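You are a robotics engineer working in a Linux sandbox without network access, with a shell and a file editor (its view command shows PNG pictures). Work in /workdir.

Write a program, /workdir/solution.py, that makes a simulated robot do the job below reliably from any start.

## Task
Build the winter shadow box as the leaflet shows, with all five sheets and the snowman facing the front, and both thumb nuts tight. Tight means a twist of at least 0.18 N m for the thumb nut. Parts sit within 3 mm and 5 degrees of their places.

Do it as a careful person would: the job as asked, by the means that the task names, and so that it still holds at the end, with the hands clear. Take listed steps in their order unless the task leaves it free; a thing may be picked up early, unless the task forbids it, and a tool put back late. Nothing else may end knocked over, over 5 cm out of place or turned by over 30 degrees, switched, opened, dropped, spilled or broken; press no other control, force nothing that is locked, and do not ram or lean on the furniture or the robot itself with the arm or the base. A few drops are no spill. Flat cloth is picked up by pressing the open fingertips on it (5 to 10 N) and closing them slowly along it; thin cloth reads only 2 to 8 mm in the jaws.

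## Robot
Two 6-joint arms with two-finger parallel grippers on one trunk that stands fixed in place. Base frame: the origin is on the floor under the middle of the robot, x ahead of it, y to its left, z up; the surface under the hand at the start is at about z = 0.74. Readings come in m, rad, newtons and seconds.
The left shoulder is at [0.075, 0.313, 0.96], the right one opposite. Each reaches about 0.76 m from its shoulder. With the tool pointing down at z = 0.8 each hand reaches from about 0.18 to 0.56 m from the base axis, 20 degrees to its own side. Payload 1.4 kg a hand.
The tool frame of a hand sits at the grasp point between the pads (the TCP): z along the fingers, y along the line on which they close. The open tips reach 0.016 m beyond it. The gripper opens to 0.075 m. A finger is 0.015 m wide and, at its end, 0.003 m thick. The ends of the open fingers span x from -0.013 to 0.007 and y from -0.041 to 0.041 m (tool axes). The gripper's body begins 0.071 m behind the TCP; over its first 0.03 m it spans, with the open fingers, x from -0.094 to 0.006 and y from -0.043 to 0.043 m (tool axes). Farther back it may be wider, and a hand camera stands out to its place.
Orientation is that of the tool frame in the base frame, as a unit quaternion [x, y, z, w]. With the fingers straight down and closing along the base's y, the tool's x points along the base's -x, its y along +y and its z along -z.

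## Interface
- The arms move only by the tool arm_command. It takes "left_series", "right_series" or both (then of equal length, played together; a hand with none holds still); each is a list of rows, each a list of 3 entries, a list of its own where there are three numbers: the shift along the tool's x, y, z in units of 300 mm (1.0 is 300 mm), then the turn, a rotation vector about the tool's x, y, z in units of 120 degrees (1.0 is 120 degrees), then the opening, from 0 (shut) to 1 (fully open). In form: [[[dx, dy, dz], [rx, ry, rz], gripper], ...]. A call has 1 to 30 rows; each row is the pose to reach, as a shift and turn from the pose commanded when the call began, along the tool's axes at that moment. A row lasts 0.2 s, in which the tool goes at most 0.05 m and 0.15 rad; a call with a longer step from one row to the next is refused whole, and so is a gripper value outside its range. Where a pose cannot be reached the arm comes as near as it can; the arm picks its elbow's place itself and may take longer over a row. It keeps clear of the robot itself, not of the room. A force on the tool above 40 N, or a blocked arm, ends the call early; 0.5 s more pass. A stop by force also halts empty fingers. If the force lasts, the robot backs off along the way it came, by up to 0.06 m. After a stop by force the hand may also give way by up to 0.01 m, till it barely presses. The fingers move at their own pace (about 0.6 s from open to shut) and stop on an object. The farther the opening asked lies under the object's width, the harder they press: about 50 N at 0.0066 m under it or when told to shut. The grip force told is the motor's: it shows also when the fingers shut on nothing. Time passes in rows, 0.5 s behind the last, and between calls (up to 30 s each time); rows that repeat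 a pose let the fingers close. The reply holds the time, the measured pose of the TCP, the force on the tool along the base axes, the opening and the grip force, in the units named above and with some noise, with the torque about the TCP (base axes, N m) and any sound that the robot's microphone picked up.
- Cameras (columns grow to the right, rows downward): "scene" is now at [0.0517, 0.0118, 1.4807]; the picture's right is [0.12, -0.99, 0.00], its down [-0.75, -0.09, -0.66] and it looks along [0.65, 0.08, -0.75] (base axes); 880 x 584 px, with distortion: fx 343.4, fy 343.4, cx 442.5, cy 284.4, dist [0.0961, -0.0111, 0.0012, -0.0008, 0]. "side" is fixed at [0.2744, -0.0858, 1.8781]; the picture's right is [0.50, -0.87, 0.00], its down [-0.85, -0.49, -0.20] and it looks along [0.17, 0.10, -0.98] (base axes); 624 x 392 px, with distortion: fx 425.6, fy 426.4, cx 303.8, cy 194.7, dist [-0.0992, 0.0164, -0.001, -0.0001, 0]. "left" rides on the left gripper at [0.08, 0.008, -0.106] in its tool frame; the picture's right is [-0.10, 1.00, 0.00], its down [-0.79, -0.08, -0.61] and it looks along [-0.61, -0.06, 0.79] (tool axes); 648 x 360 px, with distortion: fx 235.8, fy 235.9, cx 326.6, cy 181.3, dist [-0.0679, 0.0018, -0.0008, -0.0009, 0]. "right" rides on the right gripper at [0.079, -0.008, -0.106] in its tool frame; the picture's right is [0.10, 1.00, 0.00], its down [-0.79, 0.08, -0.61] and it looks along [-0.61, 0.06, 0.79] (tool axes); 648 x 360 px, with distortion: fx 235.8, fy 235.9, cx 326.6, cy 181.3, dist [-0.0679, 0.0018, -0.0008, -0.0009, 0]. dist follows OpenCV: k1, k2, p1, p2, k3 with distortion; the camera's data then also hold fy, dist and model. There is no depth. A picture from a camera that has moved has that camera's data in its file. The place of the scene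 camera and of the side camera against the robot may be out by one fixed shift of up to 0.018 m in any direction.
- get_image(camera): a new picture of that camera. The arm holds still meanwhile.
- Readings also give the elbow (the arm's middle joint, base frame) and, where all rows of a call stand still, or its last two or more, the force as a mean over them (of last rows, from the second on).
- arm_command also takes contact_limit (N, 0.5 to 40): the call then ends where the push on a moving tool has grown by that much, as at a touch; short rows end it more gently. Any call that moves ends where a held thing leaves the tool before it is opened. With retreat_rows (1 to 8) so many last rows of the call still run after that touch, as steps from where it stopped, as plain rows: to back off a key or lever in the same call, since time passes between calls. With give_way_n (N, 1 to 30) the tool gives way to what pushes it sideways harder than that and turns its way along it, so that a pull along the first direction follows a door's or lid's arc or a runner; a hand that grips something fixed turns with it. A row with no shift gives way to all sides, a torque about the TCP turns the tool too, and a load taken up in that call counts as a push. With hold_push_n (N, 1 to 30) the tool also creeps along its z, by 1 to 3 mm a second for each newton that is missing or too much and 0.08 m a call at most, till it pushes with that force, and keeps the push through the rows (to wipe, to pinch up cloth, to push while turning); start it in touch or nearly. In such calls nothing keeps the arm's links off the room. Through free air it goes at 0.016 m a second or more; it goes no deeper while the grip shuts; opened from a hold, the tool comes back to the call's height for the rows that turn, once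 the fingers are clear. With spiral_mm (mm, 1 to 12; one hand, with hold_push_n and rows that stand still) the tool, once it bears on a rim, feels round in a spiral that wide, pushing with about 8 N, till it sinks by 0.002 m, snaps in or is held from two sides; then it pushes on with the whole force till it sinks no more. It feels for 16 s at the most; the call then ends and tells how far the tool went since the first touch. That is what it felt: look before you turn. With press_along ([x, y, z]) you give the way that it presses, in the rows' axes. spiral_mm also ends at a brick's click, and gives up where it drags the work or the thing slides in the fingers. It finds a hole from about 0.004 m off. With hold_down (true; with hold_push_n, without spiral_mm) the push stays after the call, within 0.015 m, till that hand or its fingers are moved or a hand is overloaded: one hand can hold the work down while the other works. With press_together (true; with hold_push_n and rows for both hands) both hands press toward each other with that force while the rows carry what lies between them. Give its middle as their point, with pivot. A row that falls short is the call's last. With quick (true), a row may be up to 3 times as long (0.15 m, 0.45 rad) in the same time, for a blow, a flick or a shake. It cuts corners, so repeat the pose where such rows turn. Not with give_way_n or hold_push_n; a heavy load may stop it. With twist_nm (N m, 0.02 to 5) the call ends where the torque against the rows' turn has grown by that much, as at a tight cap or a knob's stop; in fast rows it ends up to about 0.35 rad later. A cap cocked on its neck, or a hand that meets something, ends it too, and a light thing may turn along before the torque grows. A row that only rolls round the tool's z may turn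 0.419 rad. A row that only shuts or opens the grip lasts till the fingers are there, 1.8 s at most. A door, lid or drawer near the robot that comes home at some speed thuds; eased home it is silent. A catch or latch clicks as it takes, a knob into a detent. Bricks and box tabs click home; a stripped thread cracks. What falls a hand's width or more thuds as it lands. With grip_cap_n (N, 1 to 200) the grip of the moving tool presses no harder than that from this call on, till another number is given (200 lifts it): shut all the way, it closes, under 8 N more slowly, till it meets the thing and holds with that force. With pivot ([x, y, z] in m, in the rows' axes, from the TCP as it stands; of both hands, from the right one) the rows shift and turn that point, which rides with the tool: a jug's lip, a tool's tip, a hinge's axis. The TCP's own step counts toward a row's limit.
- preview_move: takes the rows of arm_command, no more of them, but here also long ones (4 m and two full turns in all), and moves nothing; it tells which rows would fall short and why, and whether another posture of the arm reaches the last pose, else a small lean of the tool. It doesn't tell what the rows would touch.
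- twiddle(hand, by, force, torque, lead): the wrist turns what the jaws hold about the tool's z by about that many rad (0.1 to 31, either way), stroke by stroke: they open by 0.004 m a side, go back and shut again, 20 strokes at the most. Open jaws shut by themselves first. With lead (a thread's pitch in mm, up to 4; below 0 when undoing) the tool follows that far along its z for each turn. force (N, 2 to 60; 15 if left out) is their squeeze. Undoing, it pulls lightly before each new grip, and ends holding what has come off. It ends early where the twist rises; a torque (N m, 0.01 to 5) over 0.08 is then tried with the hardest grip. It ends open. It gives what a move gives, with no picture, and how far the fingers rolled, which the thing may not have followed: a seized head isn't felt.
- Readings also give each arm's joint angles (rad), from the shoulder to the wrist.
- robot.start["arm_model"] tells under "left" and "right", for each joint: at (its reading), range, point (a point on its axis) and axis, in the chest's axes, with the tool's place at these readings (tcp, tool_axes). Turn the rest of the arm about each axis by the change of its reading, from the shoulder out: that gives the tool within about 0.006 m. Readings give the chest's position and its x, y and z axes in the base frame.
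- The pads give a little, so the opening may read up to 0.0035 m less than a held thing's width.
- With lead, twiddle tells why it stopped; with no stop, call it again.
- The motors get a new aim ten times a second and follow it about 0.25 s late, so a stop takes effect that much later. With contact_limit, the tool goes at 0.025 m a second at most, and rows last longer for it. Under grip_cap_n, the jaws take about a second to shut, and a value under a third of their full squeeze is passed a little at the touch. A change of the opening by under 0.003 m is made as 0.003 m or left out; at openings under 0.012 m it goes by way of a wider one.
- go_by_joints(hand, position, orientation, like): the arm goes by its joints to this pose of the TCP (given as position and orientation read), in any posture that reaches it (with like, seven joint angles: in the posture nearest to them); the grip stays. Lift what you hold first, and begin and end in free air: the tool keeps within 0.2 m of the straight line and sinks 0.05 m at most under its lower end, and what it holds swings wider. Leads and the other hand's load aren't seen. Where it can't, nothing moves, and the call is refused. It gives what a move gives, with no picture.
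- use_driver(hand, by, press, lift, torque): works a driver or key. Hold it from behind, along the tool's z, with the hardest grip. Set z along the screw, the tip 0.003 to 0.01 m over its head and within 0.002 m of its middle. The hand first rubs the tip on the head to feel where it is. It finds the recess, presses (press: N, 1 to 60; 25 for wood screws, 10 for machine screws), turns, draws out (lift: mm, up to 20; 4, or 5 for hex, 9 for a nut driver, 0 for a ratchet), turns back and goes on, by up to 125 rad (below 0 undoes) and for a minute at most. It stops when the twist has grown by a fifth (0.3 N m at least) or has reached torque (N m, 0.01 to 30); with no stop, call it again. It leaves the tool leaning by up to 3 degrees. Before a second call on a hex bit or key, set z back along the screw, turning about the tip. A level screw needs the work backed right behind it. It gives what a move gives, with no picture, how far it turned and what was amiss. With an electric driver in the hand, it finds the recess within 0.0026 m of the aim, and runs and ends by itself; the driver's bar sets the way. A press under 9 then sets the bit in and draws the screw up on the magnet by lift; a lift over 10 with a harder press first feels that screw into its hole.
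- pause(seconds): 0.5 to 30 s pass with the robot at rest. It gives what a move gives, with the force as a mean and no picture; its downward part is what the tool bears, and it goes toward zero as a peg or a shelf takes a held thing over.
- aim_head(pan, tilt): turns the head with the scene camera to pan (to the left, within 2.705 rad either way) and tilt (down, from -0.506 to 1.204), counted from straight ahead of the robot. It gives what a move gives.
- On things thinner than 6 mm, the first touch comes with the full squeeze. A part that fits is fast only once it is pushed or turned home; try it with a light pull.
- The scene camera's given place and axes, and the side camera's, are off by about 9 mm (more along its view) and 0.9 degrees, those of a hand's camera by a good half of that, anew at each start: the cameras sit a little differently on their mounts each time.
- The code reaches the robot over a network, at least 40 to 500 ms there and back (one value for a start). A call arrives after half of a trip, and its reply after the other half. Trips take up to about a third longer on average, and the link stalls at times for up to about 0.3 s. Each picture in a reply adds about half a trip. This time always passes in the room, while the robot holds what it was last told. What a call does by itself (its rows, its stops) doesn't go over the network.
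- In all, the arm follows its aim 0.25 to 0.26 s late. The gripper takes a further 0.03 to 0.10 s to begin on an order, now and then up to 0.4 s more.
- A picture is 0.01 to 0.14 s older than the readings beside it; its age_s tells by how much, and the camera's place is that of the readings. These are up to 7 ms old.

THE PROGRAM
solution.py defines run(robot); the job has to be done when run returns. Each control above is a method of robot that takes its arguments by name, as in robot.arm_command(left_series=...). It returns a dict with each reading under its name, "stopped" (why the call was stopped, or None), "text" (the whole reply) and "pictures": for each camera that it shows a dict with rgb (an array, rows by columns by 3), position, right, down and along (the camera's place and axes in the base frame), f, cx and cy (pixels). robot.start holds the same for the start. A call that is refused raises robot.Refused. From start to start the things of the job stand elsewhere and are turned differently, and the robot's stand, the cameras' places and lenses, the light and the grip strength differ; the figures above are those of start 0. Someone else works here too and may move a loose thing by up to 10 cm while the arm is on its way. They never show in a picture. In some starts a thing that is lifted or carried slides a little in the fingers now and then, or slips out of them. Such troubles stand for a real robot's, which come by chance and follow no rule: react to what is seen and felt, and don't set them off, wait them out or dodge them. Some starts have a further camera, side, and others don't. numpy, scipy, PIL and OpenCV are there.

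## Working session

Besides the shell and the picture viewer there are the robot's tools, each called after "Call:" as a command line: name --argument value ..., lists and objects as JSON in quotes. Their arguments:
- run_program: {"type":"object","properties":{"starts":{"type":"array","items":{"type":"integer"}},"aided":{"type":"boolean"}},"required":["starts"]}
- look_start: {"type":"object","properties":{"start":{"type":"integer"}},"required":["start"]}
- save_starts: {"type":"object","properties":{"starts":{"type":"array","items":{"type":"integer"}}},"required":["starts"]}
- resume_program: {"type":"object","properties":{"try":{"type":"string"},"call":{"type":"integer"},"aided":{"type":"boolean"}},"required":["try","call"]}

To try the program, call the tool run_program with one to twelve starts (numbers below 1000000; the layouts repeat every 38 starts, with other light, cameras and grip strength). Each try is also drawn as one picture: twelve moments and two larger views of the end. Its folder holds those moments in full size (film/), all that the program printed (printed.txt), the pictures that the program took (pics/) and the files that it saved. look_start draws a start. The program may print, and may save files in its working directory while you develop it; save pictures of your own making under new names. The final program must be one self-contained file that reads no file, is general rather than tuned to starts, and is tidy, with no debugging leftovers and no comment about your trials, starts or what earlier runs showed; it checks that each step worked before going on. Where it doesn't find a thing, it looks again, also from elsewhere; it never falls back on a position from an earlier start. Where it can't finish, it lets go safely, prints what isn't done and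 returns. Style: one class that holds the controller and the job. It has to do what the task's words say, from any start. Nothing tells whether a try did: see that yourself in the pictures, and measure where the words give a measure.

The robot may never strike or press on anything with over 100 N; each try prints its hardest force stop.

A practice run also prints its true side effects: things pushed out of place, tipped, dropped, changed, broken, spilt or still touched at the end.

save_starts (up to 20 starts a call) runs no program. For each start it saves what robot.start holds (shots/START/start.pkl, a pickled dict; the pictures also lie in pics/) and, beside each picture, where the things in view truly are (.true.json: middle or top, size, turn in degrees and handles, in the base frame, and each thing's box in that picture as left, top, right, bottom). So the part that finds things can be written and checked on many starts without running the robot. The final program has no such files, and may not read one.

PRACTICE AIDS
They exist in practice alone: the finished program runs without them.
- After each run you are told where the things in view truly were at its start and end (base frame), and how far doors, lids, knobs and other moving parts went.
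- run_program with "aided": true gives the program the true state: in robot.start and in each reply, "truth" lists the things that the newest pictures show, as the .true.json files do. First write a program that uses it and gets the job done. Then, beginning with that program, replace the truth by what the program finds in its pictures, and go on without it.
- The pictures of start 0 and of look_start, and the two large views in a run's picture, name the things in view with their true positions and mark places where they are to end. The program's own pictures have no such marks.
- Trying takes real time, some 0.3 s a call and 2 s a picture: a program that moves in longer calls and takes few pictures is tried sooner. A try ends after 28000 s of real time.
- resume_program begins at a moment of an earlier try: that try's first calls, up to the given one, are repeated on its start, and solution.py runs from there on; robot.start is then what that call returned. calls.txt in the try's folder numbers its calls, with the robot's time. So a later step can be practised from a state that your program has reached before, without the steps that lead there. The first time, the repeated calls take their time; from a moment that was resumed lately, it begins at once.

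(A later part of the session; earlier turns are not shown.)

```bash
cd /workdir && python3 - <<'E'
s=open('src/b_model.py').read()
a=s.index("BOX_PAINT = {"); b=s.index("def box_outline")
s=s[:a]+'''

def patch(xs, ys, z):
    return np.array([(x * MM, y * MM, z * MM, 0, 0, 1) for x in xs for y in ys])


BOX_PAINT = {"wood": np.vstack([patch([-108, -96], range(-350, 351, 50), 9), patch([-80, -40, 0], [-350, 350], 9)]),
             "not wood": np.vstack([patch([-126, -140], range(-350, 351, 50), 0), patch([-80, -40, 0], [-372, 372], 0)]),
             "white": patch([-66, -20, 20, 60], [-15, 15], 21)}


'''+s[b:]
s=s.replace('''"yellow": np.vstack([band(12.6, [1.5, 5]), band(8, 0, -math.pi / 2)])},
    waist=18''','''"yellow": np.vstack([band(12.6, [1.5, 5], -0.7), band(8, 0, -math.pi / 2)])},
    waist=18''')
open('src/b_model.py','w').write(s)
s=open('src/d_colour.py').read()
s=s.replace('''    maps["not yellow"] = 1 - maps["yellow"]
''','''    maps["wood"] = ramp(warm - cold, 0.15, 0.3) * ramp(warm - cold, 1.3, 0.9)
    maps.update({"not " + colour: 1 - maps[colour] for colour in ("yellow", "wood")})
''')
s=s.replace('''        scores.append((lookup(view, maps[colour], to_pixels(view, points)) * facing).sum(1) / (facing.sum(1) + 0.3))
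''','''        shown = lookup(view, maps[colour], to_pixels(view, points))
        scores.append(((shown * facing).sum(1) + 0.3) / (facing.sum(1) + 0.6))
''')
open('src/d_colour.py','w').write(s)
s=open('src/g_find.py').read()
a=s.index("        \"\"\"Searches a whole view"); b=s.index("        best = max(fits")
s=s[:a]+'''        """Searches a whole view for the box, by the board's colour and then by the edges."""
        maps, guess = colour_maps(view), pose((0.5, 0.0, self.table))
        for span, count, turn in ((0.3, 31, 0.12), (0.03, 13, 0.025)):
            poses = scatter(guess[:3, 3], span, count, [rz(k * turn) @ guess[:3, :3] for k in range(-5, 6)])
            guess = poses[paint_scores(view, maps, BOX_PAINT, poses).argmax()]
        fits = [fit_pose([view], box_outline, guess @ pose((x, y, 0)), [0.02] * 3 + [0.02, 0.02, 0.1],
                         own=FRAME_SOLIDS + BOARD_SOLIDS, reaches=(6, 4, 3, 2, 2))
                for x in (-0.008, 0, 0.008) for y in (-0.008, 0, 0.008)]
'''+s[b:]
s=s.replace('''        best = max(fits, key=lambda fit: fit.match * min(fit.count, 300), default=None)
        if best is None or best.match < 0.55 or best.count < 200:''','''        best = max(fits, key=lambda fit: fit.match)
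        print("DBG", round(best.match,2), best.count,end=' ')
        if best.match < 0.55 or best.count < 200:''')
s=s.replace("""            found.append((score, best))
""","""            found.append((score, best))
""")
open('src/g_find.py','w').write(s)
E
sed -i 's/if sc<.1: continue/if sc<.3: continue/' t19.py; python3 t19.py | cut -c1-140
```

```text
DBG 0.82 857 0 True [-1.62 16.54 22.21] 0.8 True | 0.57:4 0.35:179L | 0.65:1 | 0.89:2 0.87:3 0.40:72 | 0.99:2 0.9
DBG 0.86 858 1 True [-11.81   2.96   3.38] 0.9 True | 0.77:2 0.35:223L | 0.64:1 | 0.85:2 0.83:3 0.40:82 | 0.99:4 1.1
DBG 0.83 839 2 True [  8.76 -12.86  -9.39] 0.8 True | 0.71:3 | 0.66:0 | 0.91:3 0.90:2 0.55:14 | 0.99:2 0.6
DBG 0.52 351 3 False [-513.   62.    0.] 0.7
DBG 0.82 857 4 True [-2.6   1.   10.83] 0.8 True | 0.77:2 | 0.65:2 | 0.86:3 0.86:2 | 0.99:4 0.7
DBG 0.85 856 5 True [15.41  7.73 -6.01] 0.8 True | 0.71:3 | 0.66:1 | 0.88:2 0.87:2 | 0.99:5 1.2
DBG 0.82 858 6 True [-1.34  0.54  1.38] 0.9 True | 0.53:5 0.36:212L | 0.63:3 | 0.83:2 0.82:1 | 0.97:2 0.8
DBG 0.87 758 7 True [11.69 -2.66 -7.47] 0.8 True | 0.83:4L 0.34:206L | 0.59:5L | 0.84:3 0.84:2 0.69:171 | 0.98:2 1.0
DBG 0.83 858 8 True [-9.65 -0.74 -1.92] 0.8 True | 0.55:4 | 0.66:1 | 0.85:1 0.85:2 | 0.99:0 0.6
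DBG 0.87 858 9 True [-19.55   7.07   5.04] 0.8 True | 0.66:2 0.35:226L | 0.66:17 | 0.88:3 0.87:2 0.48:95 | 0.99:2 0.9
DBG 0.85 746 10 True [ 7.46  6.27 -3.63] 0.8 True | 0.70:2 | 0.65:6L | 0.90:3 0.88:2 0.73:176 | 0.99:1 0.6
DBG 0.81 858 11 True [-4.02 17.88  6.02] 0.8 True | 0.67:5 | 0.64:1 | 0.90:2 0.88:2 0.45:76 | 0.99:1 0.6
DBG 0.83 857 12 True [-13.34  11.62   3.15] 0.8 True | 0.69:2 | 0.65:19 | 0.90:2 0.88:1 0.48:132 | 1.00:1 0.7
DBG 0.84 676 13 True [ 5.43 11.    4.84] 0.8 True | | 0.46:22 | 0.89:1 0.39:171 | 0.5
DBG 0.86 749 14 True [22.7  -2.82  3.53] 0.8 True | 0.77:4 0.35:225L | 0.66:1 | 0.89:1 0.88:3 0.34:88 | 0.99:6 0.8
DBG 0.83 858 15 True [ 3.06  8.23 13.82] 1.0 True | 0.87:2L 0.35:326L | 0.64:2 | 0.88:2 0.86:2 | 0.99:2 1.0
DBG 0.79 857 16 True [ 6.91  6.03 12.68] 0.8 True | 0.89:3L | 0.63:6 | 0.88:2 0.88:2 0.43:55 | 0.99:1 0.6
DBG 0.88 857 17 True [16.46 -9.04  0.79] 1.0 True | 0.81:3L 0.34:268L | 0.63:3 | 0.79:2 0.77:1 | 0.98:3 0.9
DBG 0.8 858 18 True [ -0.04 -11.23  -0.49] 0.8 True | 0.89:3L 0.35:280L | 0.71:28L | 0.87:1 0.86:2 0.32:65 | 0.99:1 1.0
DBG 0.87 858 19 True [ -6.09  -1.9  -13.83] 0.8 True | 0.73:5 | 0.65:1 | 0.91:1 0.90:1 0.44:91 | 1.00:3 0.6
DBG 0.84 856 20 True [-1.46  8.15  4.88] 0.8 True | 0.85:2L | 0.67:2 | 0.92:2 0.91:2 0.30:130 | 1.00:4 0.6
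DBG 0.89 856 21 True [ 1.61 -0.57 -8.18] 0.9 True | 0.69:4 | 0.64:1 | 0.88:2 0.87:3 0.33:76 | 0.99:1 0.8
DBG 0.77 858 22 True [19.88  7.56 -0.42] 0.8 True | 0.59:3 0.35:242L | 0.64:19 | 0.83:3 0.81:2 0.40:173 | 0.99:2 1.5
DBG 0.92 521 23 True [-4.16 -2.44 -3.41] 1.1 True | | 0.67:17 | 0.67:5 0.47:251 | 0.4
DBG 0.8 857 24 True [  3.73 -22.87  -5.81] 1.2 True | 0.68:4 | 0.66:18 | 0.87:3 0.86:2 0.49:71 | 0.98:4 1.2
DBG 0.81 857 25 True [ 10.68 -11.86  -6.66] 0.9 True | 0.77:3L 0.35:239L | 0.66:17 | 0.87:1 0.86:2 0.48:85 | 0.99:3 1.2
DBG 0.89 759 26 True [ 18.24 -13.39  -7.  ] 0.9 True | 0.76:4 0.34:197L | 0.67:1 | 0.89:2 0.89:2 | 0.99:3 0.9
DBG 0.85 760 27 True [ 9.51 -1.79  2.93] 0.8 True | 0.55:4 | 0.67:3 | 0.86:1 0.85:3 | 0.99:3 0.6
DBG 0.88 856 28 True [ 3.5  21.88 16.79] 0.9 True | 0.64:3 | 0.65:2 | 0.88:1 0.87:2 0.38:87 | 0.99:1 0.7
DBG 0.82 856 29 True [  5.49  16.05 -12.37] 0.8 False | 0.91:15L | 0.76:35L | 0.92:18 0.91:16 0.33:72 | 0.99:15 0.8
DBG 0.9 749 30 True [ 8.37  2.09 -5.44] 0.8 True | 0.91:6L | 0.64:2 | 0.90:3 0.90:4 0.43:61 | 0.99:9 0.8
DBG 0.81 805 31 True [-12.02  17.89   5.03] 1.1 True | 0.61:20L | 0.67:18 | 0.74:3 0.47:172 | 0.6
DBG 0.91 759 32 True [ 7.09 -1.8   3.45] 0.8 True | 0.75:3 | 0.67:18 0.66:18 | 0.90:1 0.89:1 0.51:98 | 1.00:5 0.9
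DBG 0.92 760 33 True [ 9.78 27.28 16.31] 0.8 True | 0.75:2 | 0.66:1 | 0.88:2 0.87:2 0.33:49 | 0.99:1 0.7
DBG 0.46 746 34 False [-563.   12.    0.] 0.8
DBG 0.5 857 35 False [-563.   12.    0.] 0.8
DBG 0.83 789 36 True [ 4.64 -7.88 -0.23] 0.8 True | 0.66:2 | 0.67:5 | 0.90:2 0.90:2 0.48:131 | 0.99:6 0.7
DBG 0.84 857 37 True [ 6.18 14.87  4.55] 0.8 True | 0.93:2L | 0.62:2 | 0.86:2 0.86:1 0.40:46 | 0.99:4 0.8
```

```bash
cd /workdir && python3 - <<'E'
s=open('src/c_vision.py').read()
a=s.index("def swing_onto")
s=s[:a]+'''def swings(view, outline, solids, span):
    """The few turns about the camera, of up to span, that bring an outline best onto the picture's edges."""
    points, _, normals = visible(view, outline, solids)
    across = np.arange(-span, span + 1e-6, 3 / view.focus[0])
    turns = np.array(list(itertools.product(across, across, np.linspace(-0.7, 0.7, 9) * span)))
    seen = np.einsum("nj,kij->kni", apply(inv(view.pose), points[::2]), Rotation.from_rotvec(turns).as_matrix())
    scores, best = edge_scores(view, edge_maps(view), seen, normals[::2]), []
    for _ in range(3):
        turn = turns[scores.argmax()]
        scores[np.linalg.norm((turns - turn) * [1, 1, 0.4], axis=1) < 5 / view.focus[0]] = -np.inf
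        best.append(view.pose @ pose(R=rotv(turn)) @ inv(view.pose))
    return best


def fit_box(view, box, solids, span=0.0):
    """Fits the box in a view, first searching for it as far as span if that is given."""
    outline = box_outline(apply(inv(box), view.pose[:3, 3]))
    shifts = swings(view, moved(box, outline), solids, span) if span else [np.eye(4)]
    own = moved_solids(inv(box), solids)
    return max((fit_pose([view], lambda eye: outline, shift @ box, [0.02] * 3 + [0.08] * 3, own=own, reaches=reaches)
                for shift in shifts for reaches in ((6, 4, 3, 2, 2), (3, 3, 2, 2))), key=lambda fit: fit.match)
'''
open('src/c_vision.py','w').write(s)
s=open('src/f_look.py').read()
a=s.index("    def sight_box"); b=s.index("        seen = inv(view.pose) @ fit.pose")
s=s[:a]+'''    def sight_box(self, view):
        """Finds the box in a view and corrects the view's pose by it; a hand's view also teaches the calibration."""
        box, solids = self.box, self.solids()
        for span in (0.0, 0.15 if view.camera in SIDE else 0.07):
            fit = fit_box(view, box, solids, span)
            if fit.count < 70:
                return False
            if fit.match > 0.72:
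                break
        else:
            return False
'''+s[b:]
open('src/f_look.py','w').write(s)
s=open('src/g_find.py').read()
a=s.index("        fits = [fit_pose([view], box_outline"); b=s.index('        print("DBG"')
s=s[:a]+'''        best = fit_box(view, guess, moved_solids(guess, FRAME_SOLIDS + BOARD_SOLIDS), 0.07)
'''+s[b:]
a=s.index("    def seek")
s=s[:a]+'''    def seek(self, view, part, allowed):
        """Poses at which a part's colours show in a view, the best first; allowed(points) bounds the search."""
        maps, found, spots = colour_maps(view), [], []
        key = next(iter(part.paint))
        middle = np.mean(part.paint[key][:, :3], 0)
        stances = [([np.eye(3)], 0.0)]
        if part.lying:
            stances.append(([rz(a * DEG) @ ry(part.lying[0]) for a in range(0, 360, 15)], part.lying[1]))
        for pixel in peaks(maps[key], 0.004 * view.focus[0] / (view.pose[2, 3] - self.table), 0.08, 60):
            spot = at_height(view, pixel, self.table + BOARD_TOP + middle[2])
            if not allowed(spot[None])[0] or any(np.linalg.norm(spot - other) < 0.015 for other in spots):
                continue
            spots.append(spot)
            for turns, lift in stances:
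                poses = np.vstack([scatter(spot - R @ middle, 0.02, 11, [R]) for R in turns])
                for _ in range(2):
                    poses[:, 2, 3] = lift + self.ground(poses[:, :3, 3] + poses[:, :3, 2] * part.waist, 0.008)
                    real, poses = np.isfinite(poses[:, 2, 3]), np.nan_to_num(poses)
                    scores = paint_scores(view, maps, part.paint, poses) * (real & allowed(poses[:, :3, 3]))
                    best = poses[scores.argmax()]
                    poses = scatter(best[:3, 3], 0.004, 9, [rz(a * DEG) @ best[:3, :3] for a in (0, -4, 4, -8, 8)])
                if scores.max() > 0.4:
                    found.append(SimpleNamespace(colour=scores.max(), pose=best))
        return sorted(found, key=lambda hit: -hit.colour)

    def spot(self, view, part, allowed, solids):
        """Like seek, with each pose fitted to the edges and rated by both."""
        hits = self.seek(view, part, allowed)[:6]
        for hit in hits:
            turns = range(0, 180, 12) if part is ROOF else (0,)
            fit = max((self.fit_resting([view], part, hit.pose @ pose(R=rz(a * DEG)), solids) for a in turns),
                      key=lambda fit: fit.match)
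            hit.pose, hit.match, hit.merit = fit.pose, fit.match, fit.match * hit.colour
        return sorted(hits, key=lambda hit: -hit.merit)

    @staticmethod
    def fit_resting(views, part, T, solids):
        """Fits a part that rests on something, and so keeps its height and its stance."""
        lying = T[2, 2] < 0.7
        doubt = [0.001, 0.004, 0.004, 0.2, 0.02, 1e-4] if lying else [0.004, 0.004, 0.001, 0.005, 0.005, 1e-4]
        if part is ROOF:
            return fit_pose(views, part.outline, T, doubt[:5] + [0.2], solids, part.own, (8, 6, 4, 3, 2, 2))
        return fit_pose(views, part.outline, T, doubt, solids, reaches=(4, 3, 2, 2))
'''
open('src/g_find.py','w').write(s)
s=open('t19.py').read()
s=s.replace("b.sight_box(v,True)","b.sight_box(v)").replace("b.seek(v,part,allowed)","b.spot(v,part,allowed,b.solids())").replace("for sc,P in hits[:len(ts)+1]:","for h in hits[:len(ts)+1]:\n                sc,P=h.colour,h.pose").replace("f' {sc:.2f}:{d*1000:.0f}'","f' {sc*100:.0f}/{h.match*100:.0f}:{d*1000:.0f}'").replace("{(b.state[48:]-[*B[:2,3],0])*1000}","")
s=s.replace("""+('L' if P[2,2]<.5 else '')""","""+('L' if P[2,2]<.5 else '')+(' y%.0f'%((heading(P)/DEG-ts[0]['yaw'])%180-90) if part is ROOF else '')""")
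open('t19.py','w').write(s)
E
python3 t19.py | cut -c4-150
```

```text
 0.82 857 0 True  1.1 True | 57/84:2 49/56:20L | 65/85:1 | 87/97:1 89/94:1 | 99/92:0 y-0 1.4
 0.86 858 1 True  1.1 True | 77/69:1 54/57:20L | 64/83:1 | 85/94:1 83/95:1 | 99/86:0 y-0 1.6
 0.83 839 2 True  1.3 True | 71/77:1 51/53:20L | 66/82:1 | 91/95:1 90/94:1 55/62:16 | 99/94:0 y-1 1.4
 0.94 342 3 True  1.5 True | 50/78:1 51/39:40L | | | 0.5
 0.82 858 4 True  1.3 True | 77/76:1 61/48:20L | 65/81:1 | 86/94:1 86/92:1 | 99/94:0 y-0 1.0
 0.84 856 5 True  1.2 True | 71/84:1 54/59:19L | 66/81:1 | 87/94:1 88/92:1 | 99/94:0 y-0 1.6
 0.82 857 6 True  1.6 True | 53/69:2 43/50:20L | 63/77:1 56/46:28L | 83/94:1 82/94:1 | 97/95:0 y-0 1.5
 0.87 758 7 True  1.3 True | 83/76:3L | 59/88:6L 54/42:20 | 84/95:1 84/94:1 69/71:170 | 98/95:0 y0 2.1
 0.83 858 8 True  1.1 True | 54/76:1 43/53:20L | 66/78:1 | 85/94:1 85/91:1 | 99/90:0 y-0 1.0
 0.87 859 9 True  1.0 True | 66/76:1 49/54:20L | 64/86:4L 66/54:17 | 88/97:1 87/94:1 48/38:95 | 99/85:0 y-0 1.4
 0.85 746 10 True  1.0 True | 70/74:1 54/59:21L | 65/94:6L 54/57:23 | 90/97:1 89/97:1 74/64:174 | 99/95:0 y0 1.0
 0.81 858 11 True  1.1 True | 67/85:1 54/55:20L | 64/90:1 | 90/97:1 88/94:1 45/43:78 | 99/85:1 y0 1.0
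 0.83 856 12 True  1.1 True | 69/75:1 44/50:20L | 65/67:18 62/64:9L | 90/97:1 88/92:1 48/43:132 | 100/96:1 y-0 1.2
 0.84 677 13 True  1.4 True | | 46/56:21 | 89/95:1 40/54:177 | 0.4
 0.86 750 14 True  1.1 True | 76/77:1 60/60:19L | 65/82:1 66/53:30L | 89/97:1 88/95:1 | 100/96:1 y-0 1.3
 0.83 858 15 True  2.0 True | 87/83:2L | 64/85:1 52/39:28L | 88/94:1 86/95:1 | 99/96:0 y0 2.6
 0.78 857 16 True  2.5 True | 89/91:3L | 63/47:7 | 88/97:1 88/95:1 43/44:54 | 99/92:0 y-0 2.2
 0.88 857 17 True  1.9 True | 78/78:6L | 63/80:6 62/61:36L | 79/94:7 78/86:7 | 98/88:7 y-0 2.3
 0.8 858 18 True  2.1 True | 89/88:3L | 63/78:1 71/44:27L | 87/95:1 86/94:1 | 99/96:1 y0 2.2
 0.87 858 19 True  1.4 True | 73/86:1 60/61:20L | 65/83:1 | 91/97:1 90/94:1 44/58:91 | 100/96:0 y0 1.0
 0.84 856 20 True  1.1 True | 86/90:2L | 67/85:2 | 91/98:1 92/95:1 | 100/92:0 y-0 0.9
 0.89 856 21 True  1.1 True | 69/81:1 59/58:21L | 64/75:1 | 88/95:1 87/91:1 | 99/84:0 y-0 1.0
 0.77 857 22 True  1.0 True | 59/74:1 48/43:20L | 51/86:3L 64/61:19 | 81/94:1 83/76:1 40/66:172 | 99/88:0 y0 1.7
 0.92 521 23 True  1.0 True | | 61/82:4L 67/57:17 | 67/96:1 47/42:247 | 0.5
 0.8 857 24 True  1.6 True | 68/75:1 62/55:21L | 66/84:4L 66/45:18 | 87/95:1 86/91:1 49/52:73 | 98/92:1 y-0 1.4
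 0.81 858 25 True  1.4 True | 77/52:5L | 66/63:8L 66/52:17 | 87/95:1 86/95:1 48/48:86 | 99/92:0 y-0 1.6
 0.89 759 26 True  1.0 True | 76/71:1 57/59:19L | 67/85:1 | 89/95:1 89/94:1 | 99/96:0 y0 1.5
 0.85 760 27 True  0.9 True | 55/70:1 43/57:20L | 67/80:1 | 86/92:1 85/91:1 | 99/80:1 y-0 1.6
 0.88 856 28 True  1.2 True | 64/80:1 53/54:19L | 65/79:1 | 88/95:1 87/95:1 | 99/89:0 y-0 1.3
 0.82 856 29 True  1.6 True | 89/91:2L | 66/84:1 76/43:28L | 91/95:1 91/92:1 | 99/92:0 y-0 1.0
 0.9 749 30 True  1.2 True | 92/87:2L | 64/42:6 | 90/98:1 91/94:1 43/53:58 | 99/94:0 y-0 1.0
 0.81 805 31 True  0.9 True | 61/78:1 61/62:20L | 61/85:3L 67/63:18 | 74/94:1 47/63:174 | 0.7
 0.9 759 32 True  1.1 True | 76/83:1 54/51:21L | 68/84:3L 67/57:18 | 90/95:1 89/95:1 51/50:92 | 100/93:0 y-0 1.0
 0.92 760 33 True  1.0 True | 75/72:1 | 66/80:1 49/50:32L | 88/95:1 88/94:1 | 99/89:0 y0 1.0
 0.83 855 34 True  1.1 True | 90/91:2L | 63/92:7L 44/45:30 | 89/97:1 89/95:1 74/54:243 | 100/93:0 y-0 0.9
 0.81 856 35 True  1.2 True | 64/81:1 57/66:20L | 64/84:1 | 90/95:1 89/95:1 43/58:60 | 100/94:0 y-0 1.2
 0.83 792 36 True  1.8 True | 66/79:1 52/50:20L | 67/85:2 | 90/97:1 90/95:1 48/56:131 | 99/86:0 y-0 1.0
 0.83 857 37 True  1.0 True | 93/87:2L | 62/86:1 42/51:26L | 86/98:1 86/97:1 | 99/92:0 y-0 1.2
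```

```bash
cd /workdir && cat > t20.py <<'E'
from lib import *
keep=pickle.load(open('close.pkl','rb')); cls=load_class()
ims=[]
for tag,v,tr in keep['008_start2']:
    if 'snowman' not in tag: continue
    t=[t for t in tr if t['name']==tag][0]; T=pose(np.array(t['centre'])-[0,0,.029],rz((t['yaw']-90)*DEG))
    T=cls.fit_resting([v],SNOWMAN,T,[]).pose
    e=apply(inv(T),v.pose[:3,3]); b=math.atan2(e[1],e[0]); print(b/DEG)
    if abs(b)<1.2:
        z=np.arange(50,5,-.125); r=np.sqrt(np.maximum(np.maximum(169-(z-19)**2,90-(z-38.2)**2),1)); a=np.arange(-50,50,.4)*DEG
        P=np.stack(np.broadcast_arrays(r[:,None]*np.cos(a),r[:,None]*np.sin(a),z[:,None]),-1)*MM
    elif abs(b)<2:
        P=np.stack(np.broadcast_arrays(np.arange(-6,25.25,.125)[None],0,np.arange(50,5,-.125)[:,None]),-1)*MM
    else: continue
    ims.append(cv2.remap(v.rgb,project(v,apply(T,P)).astype(np.float32),None,cv2.INTER_CUBIC))
    ims[-1][::40,:8]=255; ims[-1][:8,::25 if abs(b)<1.2 else 48]=255
save('a',grid(ims,len(ims)))
st,rec,log=pickle.load(open('runs/010_start7/rec.pkl','rb')); print(len(log),[type(l) for l in log[:1]],[ (k,v) for k,v in rec[5][3].items() if k=='text'])
E
python3 t20.py; cat c2.py | head -60
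```

```text
-90.50822140691436
-92.77641368593345
-53.1840534415331
-131.9291629420533
-170.40350379129563
-2.228006626023867
72 [<class 'tuple'>] [('text', "clock: 26.4\nleft_position: [0.4332, 0.0986, 1.0014]\nleft_orientation: [0.144, 0.975, -0.024, 0.165]\nleft_ft_force: [-4.8, 3.4, -3.1]\nleft_ft_torque: [-0.03, -0.01, -0.06]\nleft_opening: 0.075\nleft_gripper_force: 0.1\nleft_joint angles: [0.503, 0.469, 0.0, 1.152, 1.19, 1.639, 0.197]\nleft_elbow: [0.1818, 0.2328, 1.195]\nright_position: [0.303, -0.3874, 0.9935]\nright_orientation: [0.003, 1.0, -0.004, -0.01]\nright_ft_force: [-0.7, 0.1, -0.4]\nright_ft_torque: [-0.02, 0.02, -0.01]\nright_opening: 0.075\nright_gripper_force: 0.0\nright_joint angles: [-0.29, 0.12, 0.0, 1.648, 1.391, 1.583, -0.283]\nright_elbow: [0.11, -0.3149, 1.222]\nleft joints allow a turn about the tool's z of: [2.269, -1.92]\nchest position: [0.0, -0.0002, 0.96]\nchest axes: [[1.0, 0.0, 0.0], [0.0, 1.0, 0.0], [0.0, 0.0, 1.0]]\nhead pan, tilt: [0.065, 1.016]")]
import pickle
JOINTS=[0,1,3,4,5,6]
UP=np.array([7,18,12,13,11,10])*1e-3; DN=np.array([7,25,15,13,11,10])*1e-3
class C:
    def __init__(s,robot):
        s.robot=robot; s.read=robot.start; s.rec=[]; s.log=[]
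        s.sent={h:s.tcp(h) for h in SIDE}; s.goal=dict(s.sent); s.jaw={h:s.read[h+'_opening'] for h in SIDE}
    def tcp(s,h): return pose(s.read[h+'_position'],Rot.from_quat(s.read[h+'_orientation']).as_matrix())
    def q(s,h): return np.array(s.read[h+'_joint angles'])[JOINTS]
    def send(s,plans,**kw):
        args={}
        for h,Ts in plans.items():
            B=inv(s.sent[h]); rows=[]
            for T in Ts:
                D=B@T; rows.append([(D[:3,3]/0.3).tolist(),(logm(D[:3,:3])/math.radians(120)).tolist(),min(1.,s.jaw[h]/0.075)])
            args[h+'_series']=rows
        s.read=s.robot.arm_command(**args,**kw)
        extra=[l for l in s.read['text'].split('\n') if l.split(':')[0] not in s.read or len(l)>120]
        if extra: print('!!',extra)
        for h,Ts in plans.items(): s.sent[h]=Ts[-1]
    def line(s,h,T,step=0.03,turn=0.1,n=None):
        A=s.goal[h]; d=T[:3,3]-A[:3,3]; w=logm(A[:3,:3].T@T[:3,:3])
        n=n or int(max(1,np.ceil(np.linalg.norm(d)/step),np.ceil(np.linalg.norm(w)/turn)))
        return [pose(A[:3,3]+d*k/n,A[:3,:3]@rotv(w*k/n)) for k in range(1,n+1)]
    def comp(s,h,Ts):
        q=s.q(h); out=[]; off=inverse(h,s.sent[h])-q
        for T in Ts:
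            qn=inverse(h,T)
            if slack(qn)<0: print('unreachable',h,T[:3,3],qn*1000)
            d=qn-q; w=np.clip(np.abs(d)/0.002,0,1); off=off*(1-w)+w*np.where(d>0,UP,-DN); q=qn
            out.append(forward(h,np.clip(qn+off,Q_LOW,Q_HIGH)))
        return out
    def move(s,h,T,step=0.03,turn=0.1,hold=0,**kw):
        Ts=s.comp(h,s.line(h,T,step,turn)); Ts+=Ts[-1:]*hold; s.goal[h]=T
        for k in range(0,len(Ts),30): s.send({h:Ts[k:k+30]},**kw)
    def move2(s,TL,TR,n,**kw):
        s.send({h:s.comp(h,s.line(h,T,n=n)) for h,T in(('left',TL),('right',TR))},**kw); s.goal={'left':TL,'right':TR}
    def err(s,h):
        T=s.tcp(h);G=s.goal[h]; return np.r_[(T[:3,3]-G[:3,3])*1000,np.degrees(logm(T[:3,:3]@G[:3,:3].T))]
    def grip(s,h,w,**kw):
        s.jaw[h]=w; s.send({h:[s.sent[h]]*2},**kw)
    def pic(s,c,tag=''):
        r=s.robot.get_image(camera=c); s.rec.append((tag,c,r,s.read)); return r
    def truth(s,c,*names):
        for t in s.pic(c)['truth']:
            if any(n in t['name'] for n in names): print('    ',t['name'],t['centre'],t['yaw'],t['tilt'])
    def dump(s): pickle.dump((s.robot.start,s.rec,s.log),open('rec.pkl','wb'))
    def view(s,h,X,yaw,pitch,dist,off=20):
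        R=aim(yaw,pitch); d=R@np.array([-math.sin(math.radians(off)),0,math.cos(math.radians(off))])
        return pose(np.array(X)-dist*d-R@np.array([0.08,0.008*SIDE[h],-0.106]),R)
    def reach(s,h,T): return all(slack(inverse(h,t))>0.03 for t in s.line(h,T))
```

View /workdir/v/a.png

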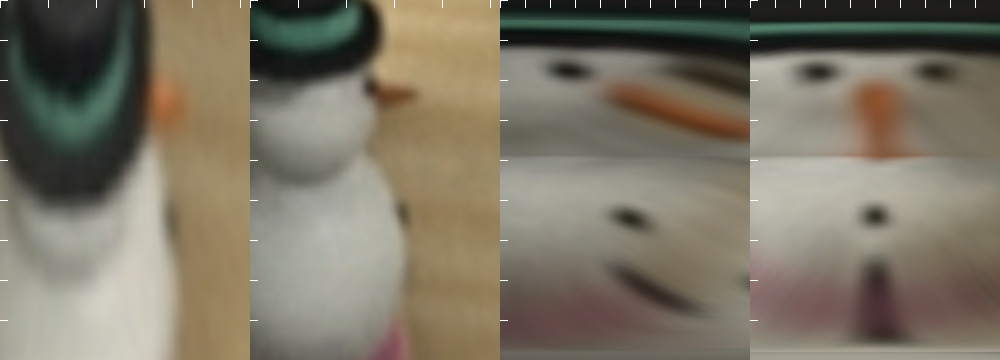

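```bash
cd /workdir && python3 - <<'E'
s=open('src/a_head.py').read()
s=s.replace("import itertools\n","import functools\nimport itertools\n")
s=s.replace("JAW = 0.075\n","STIFFNESS = np.array([80, 80, 80, 10, 10, 10.0])\nJAW = 0.075\n")
s=s.rstrip('\n')+'''


@functools.lru_cache(maxsize=None)
def hand_points(hand, opening_mm):
    """Points on the hand, and the room that each should be given."""
    points = np.vstack([spread(block, 0.007 if block[0, 2] > 0 else 0.016)
                        for block in hand_blocks(hand, opening_mm * MM)])
    points = points[np.unique((points * 1e4).round(), axis=0, return_index=True)[1]]
    return points, np.clip(-0.06 * points[:, 2], 0, 0.005)


def distance(points, room, solids):
    """The least gap between some points, each with its room round it, and some solids."""
    frames, low, high = (np.array(column) for column in zip(*solids))
    local = np.einsum("sni,sij->snj", points - frames[:, None, :3, 3], frames[:, :3, :3], optimize=True)
    out = np.maximum(low[:, None] - local, local - high[:, None])
    return float((np.linalg.norm(np.maximum(out, 0), axis=-1) + np.minimum(out.max(-1), 0) - room).min())


def near(points, solids, margin):
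    """Those solids that may come within margin of the points."""
    frames, low, high = (np.array(column) for column in zip(*solids))
    middle = np.einsum("sij,sj->si", frames[:, :3, :3], (low + high) / 2) + frames[:, :3, 3]
    half = np.einsum("sij,sj->si", np.abs(frames[:, :3, :3]), (high - low) / 2) + margin
    close = ((middle - half < points.max(0)) & (middle + half > points.min(0))).all(1)
    return list(itertools.compress(solids, close))


def solid_points(solids, gap=0.012):
    return np.vstack([apply(frame, spread(np.array(list(itertools.product(*zip(low, high)))), gap))
                      for frame, low, high in solids])


def eased(a, b, count):
    """Values from a to b, without a, that start and end gently."""
    t = np.arange(1, count + 1) / count
    return [a + (b - a) * share for share in t - 0.7 * np.sin(2 * math.pi * t) / (2 * math.pi)]
'''
open('src/a_head.py','w').write(s)
s=open('src/b_model.py').read()
s=s.replace("SHEET = np.array([4, 140, 100]) * MM\n","SHEET_COLOURS = {\"night sky\": \"blue\", \"village\": \"purple\", \"fir wood\": \"green\", \"snowdrift\": \"white\", \"front arch\": \"red\"}\n")
s=s.replace('''    waist=21 * MM, lying=None)
''','''    waist=21 * MM, lying=None)
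SHEET = square_part(brick_outline(2, 70, 0, 100, 16), [solid((-2, -70, 0), (2, 70, 100))], waist=94 * MM, width=4 * MM)
FACE = {"orange": np.array([(r, 0, 38, 1, 0, 0.3) for r in (10.5, 11.5, 12.5, 13.5)]) * ([MM] * 3 + [1] * 3),
        "black": np.array([(8.5, y, 41, 0.9, y / 9, 0.3) for y in (-3.6, 3.6)]
                          + [(12.6, 0, 23, 1, 0, 0.3)]) * ([MM] * 3 + [1] * 3)}
''')
open('src/b_model.py','w').write(s)

s=open('src/e_control.py').read()
a=s.index("    def commands(self"); b=s.index("    def play_out")
s=s[:a]+'''    def commands(self, hand, path, forces=None):
        """Motor angles that carry the joints along a path of true angles in spite of friction and play.

        forces holds for each step the force, in the base frame, that the fingertips are to exert.
        """
        arm = self.arms[hand]
        offsets, play = self.errors(hand)[:2]
        lead = inverse(hand, arm.sent) - arm.q - arm.strain
        push = np.clip(lead / np.where(lead > 0, LAG_UP, LAG_DOWN), -1, 1)
        last, result = self.joints(hand), []
        for k, q in enumerate(path):
            push, last = np.clip(push + (q - last) / 0.002, -1, 1), q
            arm.strain = np.zeros(6)
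            if forces is not None:
                T, points, axes = skeleton(hand, q)
                arm.strain = np.cross(axes, apply(T, PINCH) - points) @ forces[k] / STIFFNESS
            result.append(q - offsets + push * (np.where(push > 0, LAG_UP, LAG_DOWN) - play) + arm.strain)
        return result

'''+s[b:]
a=s.index("    def drive(self")
s=s[:a]+'''    def drive(self, paths, forces=None, **options):
        commands = {hand: self.commands(hand, path, forces and forces[hand]) for hand, path in paths.items()}
        for hand, path in paths.items():
            for q in path[:-3]:
                self.follow(self.arms[hand], q - self.errors(hand)[0])
        return self.play_out(commands, **options)

    def straight(self, hand, goal, step=0.012, force=None, start=None):
        """Moves the tool in a straight line, towards the end of it pushing with force if that is given."""
        way = between(self.tool(hand) if start is None else start, goal, step, 5 * step)
        way += way[-1:] * (1 if force is None else 3)
        if min(self.reserve(hand, T) for T in way) < -0.06:
            raise Trouble(f"the {hand} hand does not reach {goal[:3, 3].round(3)}")
        shares = np.clip(np.arange(4 - len(way), 4) / 3, 0, 1)
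        return self.drive({hand: [self.solve(hand, T) for T in way]},
                          None if force is None else {hand: np.outer(shares, force)})

    def grip(self, hand, opening, force=200):
        self.arms[hand].jaw = opening
        self.send({hand: [self.arms[hand].sent]}, grip_cap_n=force)
        return self.opening(hand)

    def settle(self, hand, goal, point=PINCH, tolerance=0.6 * MM):
        """Brings a point that rides with the tool over its place at the goal.

        A joint cannot creep, so the wrist's joints step back a little and come again to where they are needed.
        """
        arm, target, bias = self.arms[hand], apply(goal, point), np.zeros(6)
        for _ in range(5):
            here, q = self.tool(hand), self.joints(hand)
            miss = target - apply(here, point)
            if np.linalg.norm(miss[:2]) < tolerance and abs(miss[2]) < 3 * MM:
                return True
            _, points, axes = skeleton(hand, q)
            slope = np.cross(axes, apply(here, point) - points).T
            if np.linalg.norm(miss) > 4 * MM or np.linalg.svd(slope[:2, 3:5])[1][-1] < 0.07:
                self.straight(hand, goal, 0.004, start=shifted(goal, dz=0.008))
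                continue
            change = np.zeros(6)
            change[3:5] = np.linalg.solve(slope[:2, 3:5], miss[:2])
            way = np.where(slope[2] > 0.03, -1, np.where(slope[2] < -0.03, 1, np.sign(change))) * (np.abs(change) > 1e-3)
            sent = inverse(hand, arm.sent)
            there = np.where(way != 0, arm.q + change + way * (LAG_UP + bias), sent)
            back = np.where(way != 0, arm.q + np.minimum(change * way, 0) * way - way * (LAG_UP + 0.014), sent)
            self.play_out({hand: [back, back, (back + 2 * there) / 3, there, there]})
            bias += 0.6 * way * np.clip(q + change - self.joints(hand), -0.005, 0.005)
        return False
'''
s=s.replace("jaw=self.opening(hand), load=None,","strain=np.zeros(6), jaw=self.opening(hand),")
s=s.replace("        self.arms[hand].sent = here\n","        self.arms[hand].sent, self.arms[hand].strain = here, np.zeros(6)\n")
s=s.replace("class Trouble(","PINCH = np.array([-1, 0, 9]) * MM\n\n\nclass Trouble(").replace("[0.008] * 3]\n\n\nPINCH","[0.008] * 3]\nPINCH")
s=s.replace("        self.back = math.inf\n","        self.back = math.inf\n        self.random = np.random.default_rng(0)\n")
open('src/e_control.py','w').write(s)
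E
cat > src/h_plan.py <<'E'

    # ------------------------------------------------------------ planning

    def where(self, name):
        thing = self.things[name]
        return (self.box if thing.hand is None else self.tool(thing.hand)) @ thing.pose

    def put(self, name, T, hand=None):
        """Notes where a thing is: against the box, or against the hand that holds it."""
        self.things[name] = SimpleNamespace(pose=inv(self.box if hand is None else self.tool(hand)) @ T, hand=hand)

    def held(self, hand):
        return next((name for name, thing in self.things.items() if thing.hand == hand), None)

    def solids(self, *skipped):
        """The box, the board and all known things."""
        solids = moved_solids(self.box, FRAME_SOLIDS + BOARD_SOLIDS)
        for name in self.things.keys() - set(skipped):
            solids += moved_solids(self.where(name), PARTS[name].solids)
        return solids

    def obstacles(self, hand, *skipped):
        """All that a hand must keep clear of: the solids, the room, the robot's chest and the other arm."""
        other = OTHER[hand]
        solids = self.solids(self.held(hand), *skipped) + [
            solid((-1, -1, 0), (2, 1, self.table), scale=1), solid((-1, -0.36, 0), (0.15, 0.36, 0.92), scale=1),
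            solid((min(self.back, 1), -1, 0), (2, 1, self.table + 0.3), scale=1),
            solid((-100, -60, -220), (115, 60, 25), self.tool(other))]
        solids += [solid((-3, -3, 123), (3, 3, 141.5), self.box @ pose((x, y, 0))) for x, y in STUDS]
        joints = skeleton(other, self.joints(other))[1]
        return solids + [solid((-45,) * 3, (45,) * 3, pose(p)) for p in np.linspace(joints[2], joints[3], 4)]

    def clearance(self, hand, q, opening, solids, load=None):
        """The gap that the arm leaves at true joint angles q; load holds points that ride with the tool."""
        T, joints, _ = skeleton(hand, q)
        points, room = hand_points(hand, round(opening / MM))
        if load is not None:
            points, room = np.vstack([points, load]), np.r_[room, np.zeros(len(load))]
        links = np.vstack([np.linspace(joints[2], joints[3], 5), joints[4]])
        points, room = apply(self.mount(hand), np.vstack([apply(T, points), links])), np.r_[room, [0.045] * 6]
        solids = near(points[:-3] if joints[3, 2] > 0.95 else points, solids, 0.03)
        return min(0.03, distance(points, room, solids)) if solids else 0.03

    def load(self, hand):
        name = self.held(hand)
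        return name and solid_points(moved_solids(self.things[name].pose, PARTS[name].solids))

    def room_at(self, hand, poses, opening, solids):
        """The least of the clearances at some tool poses; far below zero if one is out of reach."""
        if min(self.reserve(hand, T) for T in poses) < 0:
            return -1.0
        return min(self.clearance(hand, self.solve(hand, T), opening, solids) for T in poses)

    def route(self, hand, goal):
        """Joint angles to pass through on a free way to a tool pose."""
        solids, load, opening = self.obstacles(hand), self.load(hand), self.opening(hand)
        first, last = self.joints(hand), self.solve(hand, goal)
        ends = [self.clearance(hand, q, opening, solids, load) for q in (first, last)]

        def free(a, b):
            for q in np.linspace(a, b, 2 + int(np.abs(b - a) @ LEVERS / 0.015)):
                needed = min(0.018, *(gap - 0.002 + 0.1 * np.abs(q - end) @ LEVERS
                                      for gap, end in zip(ends, (first, last))))
                if self.clearance(hand, q, opening, solids, load) < needed:
                    return False
            return True

        def exits(q):
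            T = self.tool(hand, q)
            poses = [shifted(T, dz=up) @ pose((0, 0, -back)) for up, back in
                     ((0.04, 0), (0, 0.05), (0.04, 0.05), (0.09, 0), (0.06, 0.1), (0.15, 0), (0.13, 0.08))]
            ways = [self.solve(hand, T) for T in poses if self.reserve(hand, T) > 0]
            return [q] + [way for way in ways + [q - [0, 0.25, 0, 0, 0, 0]] if free(q, way)]

        if free(first, last):
            return [first, last]
        outs, ins = exits(first), exits(last)
        for a, b in sorted(itertools.product(outs, ins), key=lambda pair: length(first, *pair, last))[1:]:
            if free(a, b):
                return [first, a, b, last]
        vias = [(first + last) / 2 + self.random.normal([0, -0.35, -0.1, 0, 0, 0], 0.3) for _ in range(60)]
        for via in sorted(vias, key=lambda via: length(first, via, last)) + [self.solve(hand, self.home(hand))]:
            if slack(via) > 0.08 and self.clearance(hand, via, opening, solids, load) > 0.02:
                a, b = (next((q for q in side[::-1][:4] if free(q, via)), None) for side in (outs, ins))
                if a is not None and b is not None:
                    return [first, a, via, b, last]
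        raise Trouble(f"the {hand} hand finds no free way to {goal[:3, 3].round(3)}")

    def travel(self, hand, goal):
        stops = self.route(hand, goal)
        pace = 0.022 if self.held(hand) else 0.035
        path = [q for a, b in zip(stops, stops[1:]) if length(a, b) > 0
                for q in eased(a, b, 2 + int(max(length(a, b) / pace * 0.7, np.abs(b - a).max() / pace / 3)))]
        if path and not self.drive({hand: path + path[-1:]}):
            raise Trouble(f"the {hand} hand was stopped on its way")

    def home(self, hand):
        return pose((0.24, 0.42 * SIDE[hand], self.table + 0.27), aim(0.4 * SIDE[hand]))

    def park(self, hand):
        if np.linalg.norm(self.tool(hand)[:3, 3] - self.home(hand)[:3, 3]) > 0.03:
            self.travel(hand, self.home(hand))

    def viewpoint(self, hand, point, yaw, elevation, reach, below=12 * DEG):
        """A tool pose from which the camera sees a point from that direction, below the middle of its picture."""
        R = aim(yaw, 90 * DEG - elevation - 37.7 * DEG + below)
        sight = rz(yaw) @ [math.cos(elevation), 0, -math.sin(elevation)]
        return pose(point - reach * sight - R @ self.eye(hand)[:3, 3], R)

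    def look_at(self, hand, point, yaw=0.0, elevation=55 * DEG, reach=0.19, skipped=()):
        """Brings a hand's camera as near to the wished viewpoint as is free, and takes a picture."""
        solids, screens = self.obstacles(hand), self.solids(*skipped)
        choices = itertools.product(np.arange(-6, 7) * 20 * DEG, np.array([0, -12, 12, -24, 24]) * DEG, (0, 0.04, 0.09, 0.15))
        for turn, rise, back in sorted(choices, key=lambda c: abs(c[0]) + 1.5 * abs(c[1]) + 6 * c[2]):
            T = self.viewpoint(hand, point, yaw + turn, elevation + rise, reach + back)
            if self.room_at(hand, [T], self.opening(hand), solids) > 0.02:
                sight = np.linspace(point, (T @ self.eye(hand))[:3, 3], 30)[2:]
                if distance(sight, 0.0, screens) > 0.004:
                    self.travel(hand, T)
                    return self.snap(hand)
        raise Trouble(f"the {hand} hand cannot look at {point.round(3)}")
E
python3 - <<'E'
s=open('/workdir/src/a_head.py').read()
s=s.replace("JAW = 0.075\n","LEVERS = np.array([0.45, 0.45, 0.35, 0.25, 0.18, 0.1])\nJAW = 0.075\n")
s=s.replace("def hand_blocks(",'''def length(*stops):
    """Roughly how far the hand moves along a chain of joint angles."""
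    return float(np.linalg.norm(np.diff(stops, axis=0) * LEVERS, axis=1).sum())


def hand_blocks(''')
open('/workdir/src/a_head.py','w').write(s)
s=open('/workdir/src/b_model.py').read()
s=s.replace('''

def patch(''','''FIGURES, NUTS = ("snowman", "fir"), ("first nut", "second nut")
PARTS = {"snowman": SNOWMAN, "fir": FIR, "roof": ROOF, **dict.fromkeys(NUTS, NUT), **dict.fromkeys(SLOTS, SHEET)}


def patch(''',1)
open('/workdir/src/b_model.py','w').write(s)
E
grep -n "FIGURES" -B4 src/b_model.py | head -12
```

```text
182-SHEET = square_part(brick_outline(2, 70, 0, 100, 16), [solid((-2, -70, 0), (2, 70, 100))], waist=94 * MM, width=4 * MM)
183-FACE = {"orange": np.array([(r, 0, 38, 1, 0, 0.3) for r in (10.5, 11.5, 12.5, 13.5)]) * ([MM] * 3 + [1] * 3),
184-        "black": np.array([(8.5, y, 41, 0.9, y / 9, 0.3) for y in (-3.6, 3.6)]
185-                          + [(12.6, 0, 23, 1, 0, 0.3)]) * ([MM] * 3 + [1] * 3)}
186:FIGURES, NUTS = ("snowman", "fir"), ("first nut", "second nut")
```

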